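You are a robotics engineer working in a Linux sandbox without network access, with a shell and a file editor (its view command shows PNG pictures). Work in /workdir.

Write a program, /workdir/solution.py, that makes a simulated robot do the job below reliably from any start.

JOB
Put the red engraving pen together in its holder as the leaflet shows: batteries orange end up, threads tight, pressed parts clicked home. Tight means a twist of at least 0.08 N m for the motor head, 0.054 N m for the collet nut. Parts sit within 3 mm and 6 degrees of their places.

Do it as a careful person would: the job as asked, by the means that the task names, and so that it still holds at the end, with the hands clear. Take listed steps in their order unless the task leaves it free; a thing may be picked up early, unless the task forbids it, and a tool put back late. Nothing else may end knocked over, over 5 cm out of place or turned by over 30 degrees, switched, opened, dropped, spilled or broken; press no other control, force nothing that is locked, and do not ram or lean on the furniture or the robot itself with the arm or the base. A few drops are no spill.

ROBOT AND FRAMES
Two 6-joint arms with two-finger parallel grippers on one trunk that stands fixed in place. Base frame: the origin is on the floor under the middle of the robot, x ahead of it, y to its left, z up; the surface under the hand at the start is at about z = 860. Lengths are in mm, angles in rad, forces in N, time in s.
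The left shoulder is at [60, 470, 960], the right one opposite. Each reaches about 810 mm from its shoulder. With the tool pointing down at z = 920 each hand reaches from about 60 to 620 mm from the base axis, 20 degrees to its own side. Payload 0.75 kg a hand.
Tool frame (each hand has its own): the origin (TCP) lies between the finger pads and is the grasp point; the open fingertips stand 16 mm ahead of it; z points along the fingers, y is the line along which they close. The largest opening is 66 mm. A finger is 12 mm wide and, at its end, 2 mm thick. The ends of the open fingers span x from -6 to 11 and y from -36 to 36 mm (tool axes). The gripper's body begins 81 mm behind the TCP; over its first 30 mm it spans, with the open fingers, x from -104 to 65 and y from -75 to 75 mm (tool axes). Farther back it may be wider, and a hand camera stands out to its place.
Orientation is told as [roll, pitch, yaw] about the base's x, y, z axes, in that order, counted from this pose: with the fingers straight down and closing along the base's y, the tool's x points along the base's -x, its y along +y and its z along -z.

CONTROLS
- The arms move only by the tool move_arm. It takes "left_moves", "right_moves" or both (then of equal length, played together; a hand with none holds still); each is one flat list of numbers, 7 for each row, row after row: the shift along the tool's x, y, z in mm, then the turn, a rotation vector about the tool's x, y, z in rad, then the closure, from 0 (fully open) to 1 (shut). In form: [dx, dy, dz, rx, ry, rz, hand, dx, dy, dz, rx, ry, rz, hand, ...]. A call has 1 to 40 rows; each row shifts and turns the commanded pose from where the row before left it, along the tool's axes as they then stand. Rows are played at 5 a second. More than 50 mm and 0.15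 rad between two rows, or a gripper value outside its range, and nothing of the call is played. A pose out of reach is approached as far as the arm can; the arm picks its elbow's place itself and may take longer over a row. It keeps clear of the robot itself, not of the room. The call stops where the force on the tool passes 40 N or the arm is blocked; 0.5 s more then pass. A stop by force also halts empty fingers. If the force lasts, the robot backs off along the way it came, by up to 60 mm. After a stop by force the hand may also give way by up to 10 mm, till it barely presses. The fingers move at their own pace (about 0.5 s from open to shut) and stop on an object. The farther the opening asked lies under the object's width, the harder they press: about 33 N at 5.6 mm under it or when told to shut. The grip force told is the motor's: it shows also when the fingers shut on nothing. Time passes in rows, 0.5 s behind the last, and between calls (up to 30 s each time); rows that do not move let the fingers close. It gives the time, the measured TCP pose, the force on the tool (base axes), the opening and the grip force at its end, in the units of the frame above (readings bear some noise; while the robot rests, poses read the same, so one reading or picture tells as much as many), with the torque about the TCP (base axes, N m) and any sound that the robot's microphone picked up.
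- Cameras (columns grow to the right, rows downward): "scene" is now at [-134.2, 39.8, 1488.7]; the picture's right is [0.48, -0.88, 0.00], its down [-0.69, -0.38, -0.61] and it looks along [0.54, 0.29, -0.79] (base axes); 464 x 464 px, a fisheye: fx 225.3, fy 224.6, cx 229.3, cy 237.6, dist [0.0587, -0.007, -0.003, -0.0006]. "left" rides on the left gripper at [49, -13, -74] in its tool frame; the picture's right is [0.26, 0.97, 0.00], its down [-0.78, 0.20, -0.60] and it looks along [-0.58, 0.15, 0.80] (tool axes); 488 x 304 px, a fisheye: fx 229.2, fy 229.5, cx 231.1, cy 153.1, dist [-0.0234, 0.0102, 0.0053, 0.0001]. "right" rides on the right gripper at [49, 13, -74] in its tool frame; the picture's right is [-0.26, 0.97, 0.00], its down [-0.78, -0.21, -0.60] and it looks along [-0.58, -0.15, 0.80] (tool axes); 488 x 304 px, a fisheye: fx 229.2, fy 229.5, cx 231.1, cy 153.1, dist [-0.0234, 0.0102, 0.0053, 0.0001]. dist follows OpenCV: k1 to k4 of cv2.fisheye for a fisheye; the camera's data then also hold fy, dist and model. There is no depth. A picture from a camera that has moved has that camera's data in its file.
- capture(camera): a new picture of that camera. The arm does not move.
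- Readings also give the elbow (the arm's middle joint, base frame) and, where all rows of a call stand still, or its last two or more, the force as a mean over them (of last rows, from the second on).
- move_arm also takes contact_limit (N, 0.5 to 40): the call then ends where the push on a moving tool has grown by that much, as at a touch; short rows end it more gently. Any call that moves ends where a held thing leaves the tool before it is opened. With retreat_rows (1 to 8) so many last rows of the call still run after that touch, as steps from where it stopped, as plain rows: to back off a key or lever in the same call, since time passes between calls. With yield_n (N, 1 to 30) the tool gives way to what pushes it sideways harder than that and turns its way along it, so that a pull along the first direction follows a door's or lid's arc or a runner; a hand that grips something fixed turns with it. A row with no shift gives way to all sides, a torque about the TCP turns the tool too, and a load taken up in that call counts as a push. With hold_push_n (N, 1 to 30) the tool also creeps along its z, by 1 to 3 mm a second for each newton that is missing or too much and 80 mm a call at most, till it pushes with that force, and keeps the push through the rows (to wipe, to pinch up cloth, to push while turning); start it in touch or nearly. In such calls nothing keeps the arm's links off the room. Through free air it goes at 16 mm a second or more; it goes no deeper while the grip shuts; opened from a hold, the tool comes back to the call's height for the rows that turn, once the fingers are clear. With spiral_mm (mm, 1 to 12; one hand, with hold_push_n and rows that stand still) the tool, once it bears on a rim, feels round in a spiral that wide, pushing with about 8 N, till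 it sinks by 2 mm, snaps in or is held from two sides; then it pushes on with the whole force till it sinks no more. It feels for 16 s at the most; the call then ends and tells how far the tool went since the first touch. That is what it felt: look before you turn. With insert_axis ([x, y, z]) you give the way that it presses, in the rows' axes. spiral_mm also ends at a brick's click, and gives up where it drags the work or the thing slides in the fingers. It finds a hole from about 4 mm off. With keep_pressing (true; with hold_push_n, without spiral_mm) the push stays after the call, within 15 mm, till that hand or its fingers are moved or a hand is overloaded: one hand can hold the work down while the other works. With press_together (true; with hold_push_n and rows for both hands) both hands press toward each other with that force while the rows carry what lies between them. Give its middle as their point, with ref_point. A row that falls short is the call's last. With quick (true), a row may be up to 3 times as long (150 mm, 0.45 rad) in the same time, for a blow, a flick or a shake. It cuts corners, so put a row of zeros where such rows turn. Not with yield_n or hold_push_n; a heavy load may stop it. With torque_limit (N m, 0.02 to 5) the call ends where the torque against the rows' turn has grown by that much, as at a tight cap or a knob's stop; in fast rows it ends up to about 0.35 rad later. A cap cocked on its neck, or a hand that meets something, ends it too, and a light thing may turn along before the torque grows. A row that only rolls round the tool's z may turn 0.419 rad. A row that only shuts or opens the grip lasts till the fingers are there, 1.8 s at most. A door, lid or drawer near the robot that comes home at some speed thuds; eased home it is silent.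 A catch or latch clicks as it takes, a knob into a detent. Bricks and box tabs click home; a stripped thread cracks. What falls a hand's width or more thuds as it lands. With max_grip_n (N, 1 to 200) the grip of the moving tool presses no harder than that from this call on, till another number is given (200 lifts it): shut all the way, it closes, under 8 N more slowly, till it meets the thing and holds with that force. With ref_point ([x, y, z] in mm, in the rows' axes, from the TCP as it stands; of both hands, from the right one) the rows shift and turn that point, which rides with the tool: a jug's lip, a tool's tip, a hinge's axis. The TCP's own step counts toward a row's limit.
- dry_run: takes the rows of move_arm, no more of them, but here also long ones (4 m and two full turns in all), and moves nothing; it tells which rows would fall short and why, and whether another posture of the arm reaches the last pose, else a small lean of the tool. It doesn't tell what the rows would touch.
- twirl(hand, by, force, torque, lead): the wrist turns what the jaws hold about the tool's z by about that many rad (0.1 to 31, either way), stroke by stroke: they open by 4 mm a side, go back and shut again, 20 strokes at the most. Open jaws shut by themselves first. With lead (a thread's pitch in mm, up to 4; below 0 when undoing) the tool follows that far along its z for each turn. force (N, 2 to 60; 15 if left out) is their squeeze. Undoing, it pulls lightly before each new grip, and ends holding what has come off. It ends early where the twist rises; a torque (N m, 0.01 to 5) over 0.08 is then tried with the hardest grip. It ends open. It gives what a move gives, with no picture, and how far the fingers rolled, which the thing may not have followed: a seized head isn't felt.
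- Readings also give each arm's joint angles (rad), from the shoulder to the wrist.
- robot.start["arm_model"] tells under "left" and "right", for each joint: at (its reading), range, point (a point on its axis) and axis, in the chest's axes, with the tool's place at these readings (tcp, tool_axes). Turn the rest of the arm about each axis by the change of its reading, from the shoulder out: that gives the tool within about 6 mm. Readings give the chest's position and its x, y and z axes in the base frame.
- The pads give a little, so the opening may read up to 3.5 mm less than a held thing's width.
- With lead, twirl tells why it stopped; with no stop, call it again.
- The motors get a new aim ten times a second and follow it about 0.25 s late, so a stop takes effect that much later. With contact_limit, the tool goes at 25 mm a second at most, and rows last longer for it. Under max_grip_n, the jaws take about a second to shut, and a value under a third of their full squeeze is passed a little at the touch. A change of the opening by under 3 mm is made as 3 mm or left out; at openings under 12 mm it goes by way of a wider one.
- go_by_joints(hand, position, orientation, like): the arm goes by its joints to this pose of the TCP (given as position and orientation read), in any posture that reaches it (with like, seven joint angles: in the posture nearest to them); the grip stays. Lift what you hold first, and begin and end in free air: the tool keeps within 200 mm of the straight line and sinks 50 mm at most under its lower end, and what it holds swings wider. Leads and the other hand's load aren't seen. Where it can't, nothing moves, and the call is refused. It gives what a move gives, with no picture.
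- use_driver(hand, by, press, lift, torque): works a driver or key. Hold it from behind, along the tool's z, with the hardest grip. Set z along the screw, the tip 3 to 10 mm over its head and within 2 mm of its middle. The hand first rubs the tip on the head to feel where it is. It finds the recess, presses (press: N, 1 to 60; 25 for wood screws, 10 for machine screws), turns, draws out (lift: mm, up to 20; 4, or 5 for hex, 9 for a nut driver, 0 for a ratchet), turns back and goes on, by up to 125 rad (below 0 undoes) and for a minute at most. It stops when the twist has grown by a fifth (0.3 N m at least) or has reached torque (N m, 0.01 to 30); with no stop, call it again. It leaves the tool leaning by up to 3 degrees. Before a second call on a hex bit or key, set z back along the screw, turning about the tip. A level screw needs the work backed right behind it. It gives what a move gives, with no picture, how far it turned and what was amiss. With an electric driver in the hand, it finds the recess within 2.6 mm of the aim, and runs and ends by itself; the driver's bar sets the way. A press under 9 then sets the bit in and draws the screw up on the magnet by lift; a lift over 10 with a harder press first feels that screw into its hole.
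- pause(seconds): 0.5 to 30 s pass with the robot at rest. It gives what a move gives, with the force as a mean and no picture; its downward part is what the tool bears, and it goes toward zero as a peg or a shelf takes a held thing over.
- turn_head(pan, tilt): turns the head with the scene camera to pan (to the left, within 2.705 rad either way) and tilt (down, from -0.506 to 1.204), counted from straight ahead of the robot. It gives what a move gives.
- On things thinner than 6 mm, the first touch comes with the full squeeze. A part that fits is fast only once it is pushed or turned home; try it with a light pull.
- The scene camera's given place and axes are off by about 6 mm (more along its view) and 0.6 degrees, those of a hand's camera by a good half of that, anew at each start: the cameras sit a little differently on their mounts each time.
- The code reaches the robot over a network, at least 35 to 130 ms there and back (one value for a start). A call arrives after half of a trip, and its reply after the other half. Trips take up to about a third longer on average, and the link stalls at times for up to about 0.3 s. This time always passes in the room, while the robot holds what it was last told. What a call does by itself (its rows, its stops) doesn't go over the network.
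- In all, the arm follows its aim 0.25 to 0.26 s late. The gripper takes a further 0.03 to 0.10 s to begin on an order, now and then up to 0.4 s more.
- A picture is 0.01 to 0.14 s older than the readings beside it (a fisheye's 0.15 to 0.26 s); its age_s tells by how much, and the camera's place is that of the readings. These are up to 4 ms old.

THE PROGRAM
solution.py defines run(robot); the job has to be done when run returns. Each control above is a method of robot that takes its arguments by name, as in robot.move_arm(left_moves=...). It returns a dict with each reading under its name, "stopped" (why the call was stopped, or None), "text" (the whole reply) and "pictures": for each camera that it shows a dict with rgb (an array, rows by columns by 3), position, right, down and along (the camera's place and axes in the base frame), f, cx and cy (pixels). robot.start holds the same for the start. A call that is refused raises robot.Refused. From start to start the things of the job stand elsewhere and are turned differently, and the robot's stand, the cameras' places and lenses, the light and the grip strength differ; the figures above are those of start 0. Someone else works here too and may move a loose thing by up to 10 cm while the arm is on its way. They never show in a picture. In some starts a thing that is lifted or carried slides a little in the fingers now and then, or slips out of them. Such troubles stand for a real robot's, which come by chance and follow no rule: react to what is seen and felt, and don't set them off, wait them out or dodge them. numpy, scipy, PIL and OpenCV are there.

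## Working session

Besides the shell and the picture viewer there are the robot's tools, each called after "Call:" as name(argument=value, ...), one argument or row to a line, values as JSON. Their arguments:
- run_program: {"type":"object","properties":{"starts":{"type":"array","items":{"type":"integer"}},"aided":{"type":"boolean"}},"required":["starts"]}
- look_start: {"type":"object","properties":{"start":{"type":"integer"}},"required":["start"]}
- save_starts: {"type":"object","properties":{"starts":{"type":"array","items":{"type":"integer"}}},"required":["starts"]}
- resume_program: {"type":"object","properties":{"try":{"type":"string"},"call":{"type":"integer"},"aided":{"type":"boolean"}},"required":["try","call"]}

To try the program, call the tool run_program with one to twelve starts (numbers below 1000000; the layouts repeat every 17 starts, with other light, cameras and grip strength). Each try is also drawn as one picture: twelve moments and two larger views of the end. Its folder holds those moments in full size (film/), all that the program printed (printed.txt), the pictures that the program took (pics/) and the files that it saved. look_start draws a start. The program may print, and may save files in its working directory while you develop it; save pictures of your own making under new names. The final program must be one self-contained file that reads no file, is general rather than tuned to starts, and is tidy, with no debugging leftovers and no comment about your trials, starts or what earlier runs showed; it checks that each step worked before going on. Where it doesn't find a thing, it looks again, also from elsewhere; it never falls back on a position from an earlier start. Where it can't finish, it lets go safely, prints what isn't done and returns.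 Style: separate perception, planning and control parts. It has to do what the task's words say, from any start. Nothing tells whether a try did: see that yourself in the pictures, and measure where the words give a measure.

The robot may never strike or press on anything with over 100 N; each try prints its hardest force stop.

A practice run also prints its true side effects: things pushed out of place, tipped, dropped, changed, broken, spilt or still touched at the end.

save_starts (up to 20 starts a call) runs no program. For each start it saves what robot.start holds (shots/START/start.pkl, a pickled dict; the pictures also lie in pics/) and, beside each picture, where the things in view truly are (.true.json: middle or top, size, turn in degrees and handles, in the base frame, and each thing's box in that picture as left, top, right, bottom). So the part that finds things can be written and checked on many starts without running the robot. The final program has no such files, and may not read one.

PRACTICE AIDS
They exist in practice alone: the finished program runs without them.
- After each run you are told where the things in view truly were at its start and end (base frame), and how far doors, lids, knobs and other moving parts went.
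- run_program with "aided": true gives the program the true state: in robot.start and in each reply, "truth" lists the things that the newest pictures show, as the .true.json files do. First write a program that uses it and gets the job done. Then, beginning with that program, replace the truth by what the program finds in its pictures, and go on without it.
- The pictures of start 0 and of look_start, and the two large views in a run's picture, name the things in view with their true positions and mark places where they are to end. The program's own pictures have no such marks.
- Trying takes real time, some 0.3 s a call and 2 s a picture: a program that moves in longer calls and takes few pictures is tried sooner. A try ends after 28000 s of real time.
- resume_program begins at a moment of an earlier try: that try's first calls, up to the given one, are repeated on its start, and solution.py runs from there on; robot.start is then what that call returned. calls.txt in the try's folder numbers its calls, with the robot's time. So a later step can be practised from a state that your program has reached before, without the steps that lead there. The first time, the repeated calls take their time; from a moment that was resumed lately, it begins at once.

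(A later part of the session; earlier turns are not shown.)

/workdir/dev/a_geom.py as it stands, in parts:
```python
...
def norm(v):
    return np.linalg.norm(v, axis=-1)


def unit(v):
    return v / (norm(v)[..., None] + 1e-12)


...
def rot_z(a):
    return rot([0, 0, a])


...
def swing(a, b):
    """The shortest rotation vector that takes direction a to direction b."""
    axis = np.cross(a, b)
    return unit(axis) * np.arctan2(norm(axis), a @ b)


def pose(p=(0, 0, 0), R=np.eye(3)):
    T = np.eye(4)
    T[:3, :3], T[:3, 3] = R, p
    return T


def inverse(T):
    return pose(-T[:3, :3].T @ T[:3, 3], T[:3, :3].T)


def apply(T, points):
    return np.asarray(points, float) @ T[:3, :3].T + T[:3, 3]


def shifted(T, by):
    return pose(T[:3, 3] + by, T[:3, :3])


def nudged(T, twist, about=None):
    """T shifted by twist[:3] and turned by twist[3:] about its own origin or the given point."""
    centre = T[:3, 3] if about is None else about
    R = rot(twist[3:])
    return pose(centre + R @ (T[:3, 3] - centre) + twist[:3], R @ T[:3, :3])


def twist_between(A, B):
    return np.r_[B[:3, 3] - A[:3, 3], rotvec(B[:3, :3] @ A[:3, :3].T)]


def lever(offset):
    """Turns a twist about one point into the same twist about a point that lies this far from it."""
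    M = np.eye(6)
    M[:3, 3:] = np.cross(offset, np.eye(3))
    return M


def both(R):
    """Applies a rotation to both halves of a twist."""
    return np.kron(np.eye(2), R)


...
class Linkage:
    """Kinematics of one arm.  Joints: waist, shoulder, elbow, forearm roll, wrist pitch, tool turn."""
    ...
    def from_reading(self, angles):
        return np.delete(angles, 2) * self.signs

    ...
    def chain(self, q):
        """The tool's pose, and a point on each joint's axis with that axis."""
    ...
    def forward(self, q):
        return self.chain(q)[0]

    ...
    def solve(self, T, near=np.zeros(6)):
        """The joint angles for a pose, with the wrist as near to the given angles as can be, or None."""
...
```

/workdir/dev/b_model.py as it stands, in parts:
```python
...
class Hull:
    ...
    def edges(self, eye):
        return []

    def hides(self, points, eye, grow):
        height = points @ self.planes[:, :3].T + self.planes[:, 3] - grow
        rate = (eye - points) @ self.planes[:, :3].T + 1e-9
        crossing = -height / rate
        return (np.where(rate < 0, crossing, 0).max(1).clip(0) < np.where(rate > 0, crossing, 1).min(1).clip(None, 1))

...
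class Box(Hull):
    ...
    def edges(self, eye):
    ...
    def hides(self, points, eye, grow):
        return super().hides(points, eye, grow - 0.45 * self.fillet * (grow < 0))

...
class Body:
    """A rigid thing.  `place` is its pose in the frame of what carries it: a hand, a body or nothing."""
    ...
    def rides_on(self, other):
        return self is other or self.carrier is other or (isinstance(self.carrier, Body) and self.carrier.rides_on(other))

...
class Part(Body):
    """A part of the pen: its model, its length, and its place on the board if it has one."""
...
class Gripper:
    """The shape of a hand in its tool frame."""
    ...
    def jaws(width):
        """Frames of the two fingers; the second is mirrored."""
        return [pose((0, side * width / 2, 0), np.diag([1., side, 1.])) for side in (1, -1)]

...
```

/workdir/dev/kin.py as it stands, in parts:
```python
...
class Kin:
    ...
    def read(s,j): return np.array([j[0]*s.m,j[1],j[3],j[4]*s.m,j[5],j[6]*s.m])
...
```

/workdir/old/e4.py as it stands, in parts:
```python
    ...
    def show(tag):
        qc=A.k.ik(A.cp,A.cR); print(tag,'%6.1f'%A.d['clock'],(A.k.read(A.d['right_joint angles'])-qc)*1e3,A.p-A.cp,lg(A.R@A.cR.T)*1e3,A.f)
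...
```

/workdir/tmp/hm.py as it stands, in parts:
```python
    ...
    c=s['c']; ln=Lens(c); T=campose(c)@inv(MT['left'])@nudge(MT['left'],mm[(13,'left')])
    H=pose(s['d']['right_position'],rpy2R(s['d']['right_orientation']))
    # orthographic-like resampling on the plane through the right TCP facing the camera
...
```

```bash
cd /workdir && cat > dev/c_see.py <<'EOF'
# ======================================================================================================
# Perception
# ======================================================================================================

def camera_pose(data):
    axes = np.array([data['right'], data['down'], data['along']]).T
    return pose(data['position'], Rotation.from_matrix(axes).as_matrix())


def spread(shift, turn):
    """Covariance of a twist from standard deviations in mm and degrees."""
    return np.diag(np.r_[np.ones(3) * shift, np.ones(3) * turn * DEG] ** 2)


class Picture:
    """A fisheye picture.  The camera sits at `mount` on `base`, which is known within `doubt`."""
    RIM = 246

    def __init__(self, data, base, mount, doubt, arm=None):
        self.focal, self.centre = np.array([data['f'], data['fy']]), np.array([data['cx'], data['cy']])
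        self.dist = np.array(data['dist'])
        self.rgb = np.asarray(data['rgb'])
        self.image = cv2.GaussianBlur(self.rgb.astype('f4'), (0, 0), .7)
        self.base, self.mount, self.doubt, self.arm = base, mount, doubt, arm
        self.width = arm.width if arm else None
        self.tensors = {}

    @property
    def camera(self):
        return self.base @ self.mount

    @property
    def eye(self):
        return self.camera[:3, 3]

    def stretch(self, angle):
        return 1 + np.polyval(np.r_[self.dist[::-1], 0], angle * angle)

    def project(self, points):
        p = apply(inverse(self.camera), points)
        off_axis = norm(p[..., :2]) + 1e-9
        angle = np.arctan2(off_axis, p[..., 2]).clip(0, 1.6)
        return self.centre + self.focal * p[..., :2] * (angle * self.stretch(angle) / off_axis)[..., None]

    def ray(self, pixels):
        p = (pixels - self.centre) / self.focal
        angle = radius = norm(p)
        for _ in range(8):
            angle = radius / self.stretch(angle)
        return np.concatenate([unit(p) * np.sin(angle)[..., None], np.cos(angle)[..., None]], -1) @ self.camera[:3, :3].T

    def inside(self, pixels):
        return ((pixels > 3).all(-1) & (pixels < np.array(self.rgb.shape[1::-1]) - 4).all(-1)
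                & (norm(pixels - self.centre) < self.RIM))

    def trace(self, points, tangents):
        """Pixels of points on edges, the edges' normals there, and which of them are of use."""
        pixels = self.project(points)
        along = self.project(points + .1 * tangents) - pixels
        usable = self.inside(pixels) & (norm(along) * norm(points - self.eye) > .025 * self.focal[0])
        return pixels, unit(along)[..., ::-1] * [1, -1], usable

    def sample(self, pixels, image=None):
        image = self.image if image is None else image
        flat = pixels.reshape(-1, 2).astype('f4')
        grid = np.pad(flat, ((0, 1000 - len(flat) % 1000), (0, 0))).reshape(-1, 1000, 2)
        values = cv2.remap(image, grid, None, cv2.INTER_LINEAR, borderMode=cv2.BORDER_REPLICATE)
        return values.reshape(-1, *image.shape[2:])[:len(flat)].reshape(*pixels.shape[:-1], *image.shape[2:])

    def tensor(self, blur):
        """The direction of the edge at each pixel, near full strength for all but faint edges."""
        if blur not in self.tensors:
            gx, gy = cv2.Sobel(self.image, cv2.CV_32F, 1, 0) / 8, cv2.Sobel(self.image, cv2.CV_32F, 0, 1) / 8
            tensor = np.dstack([(gx * gx).sum(2), (gx * gy).sum(2), (gy * gy).sum(2)])
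            tensor /= (np.sqrt(tensor[..., 0] + tensor[..., 2]) + 4)[..., None] ** 2
            self.tensors[blur] = cv2.GaussianBlur(tensor, (0, 0), blur)
        return self.tensors[blur]

    def agreement(self, pixels, normals, blur):
        """Near 1 where the picture has an edge with that normal, near 0 or below elsewhere."""
        a, b = normals[..., 0], normals[..., 1]
        weights = np.stack([a * a - b * b / 2, 3 * a * b, b * b - a * a / 2], -1)
        return (self.sample(pixels, self.tensor(blur)) * weights).sum(-1)

    def find_edges(self, pixels, normals, reach):
        """How far along each normal the likeliest edge lies, and its contrast."""
        steps = np.arange(-reach - 1.5, reach + 1.6, .5)
        lines = pixels[:, None] + steps[:, None] * normals[:, None]
        sideways = (normals[:, ::-1] * [1, -1])[:, None]
        profile = sum(self.sample(lines + k * sideways) for k in (-1, 0, 1)) / 3
        slope = norm(profile[:, 2:] - profile[:, :-2])
        before, here, after = slope[:, :-2], slope[:, 1:-1], slope[:, 2:]
        merit = ((here >= before) & (here > after)) * np.sqrt(here) * np.exp(-(steps[2:-2] / reach) ** 2)
        best = np.arange(len(pixels)), merit.argmax(1)
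        fine = .25 * (before - after)[best] / (before - 2 * here + after)[best].clip(None, -1e-6)
        found = merit[best] > 0
        return np.where(found, steps[2:-2][best[1]] + fine, 0), here[best] * found

    def sensitivity(self, points, pixels, normals):
        """How many pixels each point moves along its normal for a mm along each axis."""
        return np.stack([((self.project(points + 1e-3 * e) - pixels) * normals).sum(1) for e in np.eye(3)], 1) * 1e3


class Calibration:
    """A Kalman filter for how a hand's true pose differs from what its motors tell.

    The state holds the joints' offsets, the sag of three joints, a twist of the arm's foot about the
    middle of the work, and a small twist of the hand that takes up what is left and wanders as it moves.
    """
    PRIOR = np.r_[[.04] * 6, [.012] * 3, 10, 10, 3, .004, .004, .03, 1.5, 1.5, 1.5, .005, .005, .005]
    WANDER = spread(.3, .1)
    PIVOT = np.array([400., 0., TABLE_Z])

    def __init__(self, linkage):
        self.linkage, self.state, self.last_seen = linkage, np.zeros(len(self.PRIOR)), None
        self.cov = np.diag(self.PRIOR ** 2)

    def loads(self, q):
        T, points, axes = self.linkage.chain(q)
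        return np.diag(-np.cross(axes, T[:3, 3] - 100 * T[:3, 2] - points)[:, 2] / 300)[:, [1, 2, 4]]

    def offsets(self, q):
        return self.state[:6] + self.loads(q) @ self.state[6:9]

    def frames(self):
        return nudged(np.eye(4), self.state[9:15], self.PIVOT), nudged(np.eye(4), self.state[15:])

    def true(self, q, read=None):
        """The true pose at motor angles q.  `read` is the pose that the motors tell, if finer than q."""
        foot, hand = self.frames()
        finer = np.eye(4) if read is None else inverse(self.linkage.forward(q)) @ read
        return foot @ self.linkage.forward(q + self.offsets(q)) @ finer @ hand

    def motors(self, T, near=np.zeros(6)):
        """The motor angles that truly give the pose, or None."""
        foot, hand = self.frames()
        q = self.linkage.solve(inverse(foot) @ T @ inverse(hand), near)
        return None if q is None else q - self.offsets(q)

    def jacobian(self, q):
        T, joints = self.true(q), self.linkage.jacobian(q + self.offsets(q))
        return np.hstack([joints, joints @ self.loads(q), lever(T[:3, 3] - self.PIVOT), both(T[:3, :3])])

    def doubt(self, q):
        """The covariance of the true pose, for a picture taken now."""
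        moved = 1. if self.last_seen is None else min(1., .05 + 8 * np.abs(q - self.last_seen).max())
        self.cov[15:, 15:] += self.WANDER * moved
        self.last_seen = q
        J = self.jacobian(q)
        return J @ self.cov @ J.T

    def learn(self, q, correction, left):
        """Takes in that a picture moved the pose at q by this twist and left this covariance."""
        J = self.jacobian(q)
        before = J @ self.cov @ J.T
        gain = self.cov @ J.T @ np.linalg.inv(before)
        self.state = self.state + gain @ correction
        self.cov = self.cov - gain @ (before - left) @ gain.T


class Outline:
    """The edge points of all things that one picture should show."""

    def __init__(self, picture, bodies, arms, wanted=None):
        eye, rows = picture.eye, []
        solids = [(shape, body.pose, -.3) for body in bodies for shape in body.shapes]
        for arm in arms:
            own = arm is picture.arm
            hand = arm.gripper.solids(picture.base, picture.width, False) if own else arm.gripper.solids(arm.pose, arm.width)
            solids += [(shape, T, .6 if own else 1.5) for shape, T in hand]
        for body in wanted or bodies:
            T = body.pose
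            rows += [(apply(T, points), tangents @ T[:3, :3].T, np.full(len(points), trust), np.full(len(points), body))
                     for shape in body.shapes for points, tangents, trust in shape.edges(apply(inverse(T), eye))]
        points, tangents, trust, owner = (np.concatenate(column) for column in zip(*rows))
        pixels, normals, seen = picture.trace(points, tangents)
        for shape, T, grow in solids:
            back = inverse(T)
            seen[seen] = ~shape.hides(apply(back, points[seen]), apply(back, eye), grow)
        crowding = (norm(picture.project(points + 2.5 * tangents) - pixels) / 3).clip(0, 1)
        self.points, self.tangents, self.trust, self.owner, self.pixels, self.normals = (
            column[seen] for column in (points, tangents, trust * crowding, owner, pixels, normals))


def robust_weights(offsets, contrast, reach):
    return (contrast > 2) * (contrast / 10).clip(0, 1) / (1 + (offsets / (.3 * reach)) ** 2) / .6 ** 2


class Eyes:
    """Fits the models of the things to pictures."""
    NEAR, FAR = (3, 2, 1.5, 1.5), (7, 5, 4, 3, 2, 1.5, 1.5)

    def __init__(self, bodies, arms):
        self.bodies, self.arms = bodies, arms

    def outline(self, picture, wanted=None):
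        return Outline(picture, self.bodies, self.arms, wanted)

    def score(self, pictures, wanted):
        """How well the pictures show these bodies where they are thought to be, and how much of them."""
        total = weight = 0
        for picture in pictures:
            seen = self.outline(picture, wanted)
            offsets, contrast = picture.find_edges(seen.pixels, seen.normals, 2)
            match = picture.agreement(seen.pixels, seen.normals, .5) * np.exp(-offsets ** 2) * (contrast > 2)
            total, weight = total + match @ seen.trust, weight + seen.trust.sum()
        return total / (weight + 1e-6), weight

    def fit(self, pictures, loose=(), reaches=NEAR, priors=None):
        """Moves the cameras and the loose bodies until the models' edges lie on those of the pictures.

        `loose` pairs each body with the covariance of its pose in its own frame; `priors` are the poses
        about which the covariances hold.  Returns the covariance of each camera and body after the fit.
        """
        movers = list(pictures) + [body for body, _ in loose]
        priors = priors or {}
        homes = [priors.get(m, m.base if isinstance(m, Picture) else m.place) for m in movers]
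        size = 6 * len(movers)
        for reach in reaches:
            H, b = np.zeros((size, size)), np.zeros(size)
            frames = [m.base if isinstance(m, Picture) else m.pose for m in movers]
            for picture in pictures:
                seen = self.outline(picture)
                offsets, contrast = picture.find_edges(seen.pixels, seen.normals, reach)
                pull = picture.sensitivity(seen.points, seen.pixels, seen.normals)
                J = np.hstack([np.hstack([pull, np.cross(seen.points - T[:3, 3], pull)])
                               * (self.carried(seen.owner, m) - (m is picture))[:, None] for m, T in zip(movers, frames)])
                weighted = J.T * seen.trust * robust_weights(offsets, contrast, reach)
                H, b = H + weighted @ J, b + weighted @ offsets
            for k, (mover, T, home) in enumerate(zip(movers, frames, homes)):
                if k < len(pictures):
                    cov = mover.doubt
                else:
                    home = T @ inverse(mover.place) @ home
                    cov = both(home[:3, :3]) @ loose[k - len(pictures)][1] @ both(home[:3, :3]).T
                block, information = slice(6 * k, 6 * k + 6), np.linalg.inv(cov)
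                H[block, block] += information
                b[block] += information @ twist_between(T, home)
            steps = np.linalg.solve(H, b).reshape(-1, 6)
            for body, T, step in list(zip(movers, frames, steps))[len(pictures):]:
                body.place = body.place @ inverse(T) @ nudged(T, step)
            for picture, step in zip(pictures, steps):
                self.move_camera(picture, nudged(picture.base, step))
        cov = np.linalg.inv(H)
        return {mover: cov[6 * k:6 * k + 6, 6 * k:6 * k + 6] for k, mover in enumerate(movers)}

    def carried(self, owners, mover):
        """1 for each edge point that moves with this body, or with the hand of this picture."""
        carrier = mover.arm if isinstance(mover, Picture) else mover
        riders = {body for body in self.bodies if carrier is not None and body.rides_on(carrier)}
        return np.array([owner in riders for owner in owners], float)

    @staticmethod
    def move_camera(picture, base):
        picture.base = base
        if picture.arm and picture.arm.latest is picture:
            picture.arm.pose = base

    def aim_camera(self, picture, span, rolls=(0,), tries=1):
        """Finds the camera's pose when it may be off by up to `span` pixels.  Returns score and covariance."""
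        prior, options = picture.base, []
        seen = self.outline(picture, [body for body in self.bodies if not body.rides_on(picture.arm)])
        if len(seen.points) < 30:
            return 0., picture.doubt
        keep = slice(None, None, len(seen.points) // 200 + 1)
        middle = np.average(seen.pixels, 0, seen.trust)
        shifts = np.array(list(itertools.product(np.arange(-span, span + 1, 2.), repeat=2)))
        for roll in rolls:
            R = rot_z(roll * DEG)[:2, :2]
            pixels = middle + (seen.pixels[keep] - middle) @ R.T + shifts[:, None]
            scores = picture.agreement(pixels, seen.normals[keep] @ R.T, 2.) @ seen.trust[keep]
            sight = picture.ray(middle)
            turn = swing(picture.ray(middle + shifts[scores.argmax()]), sight) - sight * roll * DEG
            options.append((scores.max(), nudged(prior, np.r_[0, 0, 0, turn], picture.eye)))
        results = []
        for _, start in sorted(options, key=lambda option: -option[0])[:tries]:
            self.move_camera(picture, start)
            cov = self.fit([picture], reaches=self.FAR, priors={picture: prior})[picture]
            results.append((self.score([picture], None)[0], picture.base, cov))
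        score, base, cov = max(results, key=lambda result: result[0])
        self.move_camera(picture, base)
        return score, cov

    def search(self, pictures, body, twists, about, blur=1.2):
        """Moves the body by the one of these twists (own axes, about own point) that suits the pictures best."""
        moves = np.array([body.pose @ nudged(np.eye(4), twist, about) @ inverse(body.pose) for twist in twists])
        scores = np.zeros(len(moves))
        for picture in pictures:
            seen = self.outline(picture, [other for other in self.bodies if other.rides_on(body)])
            turns = moves[:, :3, :3].transpose(0, 2, 1)
            pixels, normals, usable = picture.trace(seen.points @ turns + moves[:, None, :3, 3], seen.tangents @ turns)
            scores += (picture.agreement(pixels, normals, blur) * usable) @ seen.trust
        body.place = body.place @ nudged(np.eye(4), twists[scores.argmax()], about)


def locate_camera_on_hand(pictures, given):
    """The camera's true pose in the tool frame, from the outlines of the open fingers.

    The pictures' bases are set to the tool frame for this.  Returns the pose and the share of edges found.
    """
    rows = [(apply(jaw, start + np.subtract(end, start) * ((np.arange(n) + 1) / (n + 1))[:, None]),
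             np.tile(jaw[:3, :3] @ unit(np.subtract(end, start)), (n, 1)), np.full(n, least))
            for jaw in Gripper.jaws(pictures[0].width) for start, end, n, least in Gripper.OUTLINE]
    points, tangents, least = (np.concatenate(column) for column in zip(*rows))
    bases = [picture.base for picture in pictures]
    shifts = np.array(list(itertools.product(np.arange(-11, 11.1), np.arange(-7, 7.1), np.arange(-13, 13.1))))
    scores = 0
    for picture in pictures:
        picture.base, picture.mount = np.eye(4), given
        pixels, normals, usable = picture.trace(points - shifts[:, None], tangents)
        scores = scores + (picture.agreement(pixels, normals, 1.5) * usable).sum(1)
    mount, information = shifted(given, shifts[scores.argmax()]), np.linalg.inv(spread(5, .25))
    for reach in Eyes.FAR[2:]:
        H, b, found = information.copy(), information @ twist_between(mount, given), []
        for picture in pictures:
            picture.mount = mount
            pixels, normals, usable = picture.trace(points, tangents)
            offsets, contrast = picture.find_edges(pixels, normals, reach)
            pull = picture.sensitivity(points, pixels, normals)
            J = -np.hstack([pull, np.cross(points - mount[:3, 3], pull)])
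            weighted = J.T * usable * (contrast > least) / (1 + (offsets / (.25 * reach)) ** 2) / .5 ** 2 / len(pictures)
            H, b = H + weighted @ J, b + weighted @ offsets
            found.append(((contrast > least) & (np.abs(offsets) < .7))[usable & (least > 2)].mean())
        mount = nudged(mount, np.linalg.solve(H, b))
    for picture, base in zip(pictures, bases):
        picture.base, picture.mount = base, mount
    return mount, np.mean(found)


EOF
cat > tools/lib2.py <<'EOF'
import sys,pickle,json,glob,time,os
for f in ('a_geom','b_model','c_see','d_plan','e_ctrl','f_job'):
    if os.path.exists(f'/workdir/dev/{f}.py'): exec(compile(open(f'/workdir/dev/{f}.py').read(),f,'exec'))
np.set_printoptions(precision=2,suppress=True,linewidth=200)
def overlay(eyes,p,sc=2,wanted=None):
    im=cv2.resize(np.ascontiguousarray(p.rgb[:,:,::-1]),None,fx=sc,fy=sc,interpolation=cv2.INTER_CUBIC); o=eyes.outline(p,wanted); off,c=p.find_edges(o.pixels,o.normals,2)
    for u,r,k in zip(o.pixels,off,c): cv2.circle(im,tuple(np.round(((u+.5)*sc-.5)*8).astype(int).tolist()),6,(0,255,0) if abs(r)<.6 and k>2 else (255,0,255),-1,cv2.LINE_AA,3)
    return np.ascontiguousarray(im[::-1,::-1]) if p.arm else im
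def grid(ims,cols,out='/workdir/tmp/a.png'):
    h=max(i.shape[0] for i in ims); w=max(i.shape[1] for i in ims); ims=[cv2.copyMakeBorder(i,0,h-i.shape[0],0,w-i.shape[1],0) for i in ims]
    while len(ims)%cols: ims.append(np.zeros_like(ims[0]))
    cv2.imwrite(out,np.vstack([np.hstack(ims[i:i+cols]) for i in range(0,len(ims),cols)]))
EOF
cat > tmp/t1.py <<'EOF'
exec(open('/workdir/tools/lib2.py').read())
L=pickle.load(open('runs/004_start13/log.pkl','rb')); st=L[0][2]
class A: pass
arms={}
for side in ('left','right'):
    a=A(); m=st['arm_model'][side]; a.link=Linkage(side,np.array(m['point'][1])+[0,0,960]); q=a.link.from_reading(m['at'])
    a.given=inverse(a.link.forward(q))@camera_pose(st['pictures'][side]); a.gripper=Gripper(a.given); a.width=66; a.cal=Calibration(a.link); a.pose=a.link.forward(q); a.latest=None
    t=time.time(); a.mount,f=locate_camera_on_hand([Picture(st['pictures'][side],a.pose,a.given,None,a)],a.given); print(twist_between(a.given,a.mount)*[1,1,1,57,57,57],f,time.time()-t); arms[side]=a
    assert np.allclose(a.link.solve(a.link.forward(q)),q)
board=Body('board',BOARD,pose((335+5,-60-4,860))); bodies=[board,Body('holder',HOLDER,pose(HOLDER_AT),board)]
for n,k in Part.KINDS.items():
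    if k[1]: p=Part(n); p.place=pose(k[1]); p.carrier=board; bodies.append(p)
eyes=Eyes(bodies,list(arms.values())); ims=[]
for i,(n,kw,d,note) in enumerate(L[:268]):
    if 'right_position' in d: last=d
    if n!='capture' or i<134: continue
    for s,a in arms.items(): a.q=a.link.from_reading(last[s+'_joint angles']); a.pose=a.cal.true(a.q)
    side=kw['camera']; a=arms[side]; c=d['pictures'][side]; t=time.time()
    p=Picture(c,a.cal.true(a.q,camera_pose(c)@inverse(a.given)),a.mount,a.cal.doubt(a.q),a); a.latest=p; b0=p.base
    big=np.sqrt(np.trace(p.doubt[3:,3:]))>.02
    if big: sc,cov=eyes.aim_camera(p,40,(-6,-3,0,3,6),3)
    else: cov=eyes.fit([p],reaches=Eyes.FAR[1:])[p]; sc=eyes.score([p],None)[0]
    tw=twist_between(b0,p.base); a.cal.learn(a.q,tw,cov+spread(.1,.03))
    print(i,side,big,'%.2f'%sc,tw*[1,1,1,57,57,57],np.sqrt(np.diag(cov))*[1,1,1,57,57,57],'%.2fs'%(time.time()-t)); ims.append(overlay(eyes,p))
for a in arms.values(): print(a.cal.state[:9]*1e3,a.cal.state[9:])
grid([ims[k] for k in (0,1,3,5,14,20)],2)
EOF
python tmp/t1.py
```

```text
[ 1.96  4.81 -6.24 -0.18 -0.01  0.08] 0.890625 0.49182987213134766
[-0.18  0.89 -1.25  0.03 -0.09  0.  ] 0.859375 0.37529802322387695
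139 right True 0.67 [ 6.19 -3.98 -1.01 -1.41 -0.97  2.04] [0.08 0.07 0.06 0.05 0.06 0.04] 0.38s
145 right True 0.67 [ 1.92 -1.25 -0.24 -0.41  0.04 -0.48] [0.1  0.07 0.06 0.04 0.1  0.03] 0.34s
151 right False 0.63 [ 0.32 -0.35  0.07  0.01  0.06  0.09] [0.1  0.1  0.14 0.07 0.07 0.04] 0.09s
157 right False 0.66 [-0.21 -0.24  0.71  0.19  0.07 -0.16] [0.18 0.1  0.12 0.06 0.09 0.05] 0.09s
163 right False 0.60 [ 0.22 -0.55 -0.52 -0.15  0.02  0.19] [0.12 0.12 0.18 0.08 0.08 0.04] 0.09s
169 right False 0.59 [-0.37  1.22  0.09 -0.01 -0.07 -0.01] [0.14 0.07 0.15 0.05 0.08 0.04] 0.09s
175 right False 0.63 [ 0.14 -0.09  0.04 -0.11 -0.09 -0.09] [0.13 0.13 0.2  0.06 0.09 0.03] 0.09s
181 right False 0.61 [ 0.2  -0.76  0.66  0.03 -0.21  0.12] [0.09 0.1  0.1  0.05 0.07 0.05] 0.09s
187 right False 0.69 [-0.03 -0.03 -0.3  -0.04 -0.   -0.04] [0.07 0.09 0.13 0.05 0.08 0.04] 0.09s
193 right False 0.63 [-0.33  0.24  0.03  0.03  0.07  0.04] [0.12 0.22 0.17 0.08 0.1  0.08] 0.07s
199 right False 0.71 [-0.32 -0.01 -0.1  -0.01  0.04 -0.02] [0.19 0.32 0.32 0.13 0.12 0.11] 0.09s
205 right False 0.58 [ 0.05 -0.29  0.83  0.   -0.23 -0.17] [0.18 0.15 0.22 0.1  0.11 0.07] 0.09s
211 right False 0.67 [ 0.11  0.05 -0.43 -0.11  0.11  0.01] [0.19 0.14 0.24 0.08 0.1  0.06] 0.10s
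217 right False 0.62 [ 0.25  0.44  0.24  0.07 -0.03  0.11] [0.28 0.22 0.26 0.08 0.09 0.05] 0.10s
224 left True 0.59 [ 3.71 -4.42  5.38 -2.63  0.46  0.95] [0.23 0.15 0.14 0.06 0.12 0.06] 0.37s
230 left True 0.59 [-0.64 -0.88 -0.03 -0.26  0.14 -0.26] [0.2  0.22 0.3  0.07 0.09 0.06] 0.33s
236 left False 0.64 [ 0.57 -0.25 -1.04  0.14  0.11 -0.18] [0.17 0.07 0.08 0.04 0.11 0.04] 0.08s
242 left False 0.62 [-0.18 -0.92 -0.82  0.07  0.01 -0.34] [0.1  0.13 0.11 0.06 0.07 0.04] 0.09s
248 left False 0.62 [-0.29 -0.36  0.47 -0.25  0.19  0.11] [0.1  0.09 0.11 0.06 0.06 0.05] 0.09s
254 left False 0.46 [ 0.96 -0.08  0.3   0.05 -0.05 -0.13] [0.17 0.12 0.14 0.06 0.08 0.05] 0.09s
260 left False 0.61 [ 0.03 -0.    0.43 -0.05 -0.21 -0.01] [0.11 0.08 0.14 0.06 0.08 0.03] 0.10s
266 left False 0.58 [-0.42  0.17 -0.13 -0.01 -0.03  0.02] [0.13 0.09 0.12 0.06 0.08 0.05] 0.09s
[  6.53  -6.59   1.94 -30.53 -29.39  -1.39  -0.42   1.59  -9.82] [ 1.99 -1.47 -0.77  0.    0.    0.   -0.13 -0.29  1.06  0.   -0.    0.  ]
[ -9.46  -3.66   0.41  -9.95  16.02 -38.69   2.3   -4.71  -0.49] [ 1.46  0.79 -0.4   0.    0.    0.01 -0.95  0.24  0.37  0.   -0.   -0.  ]
```

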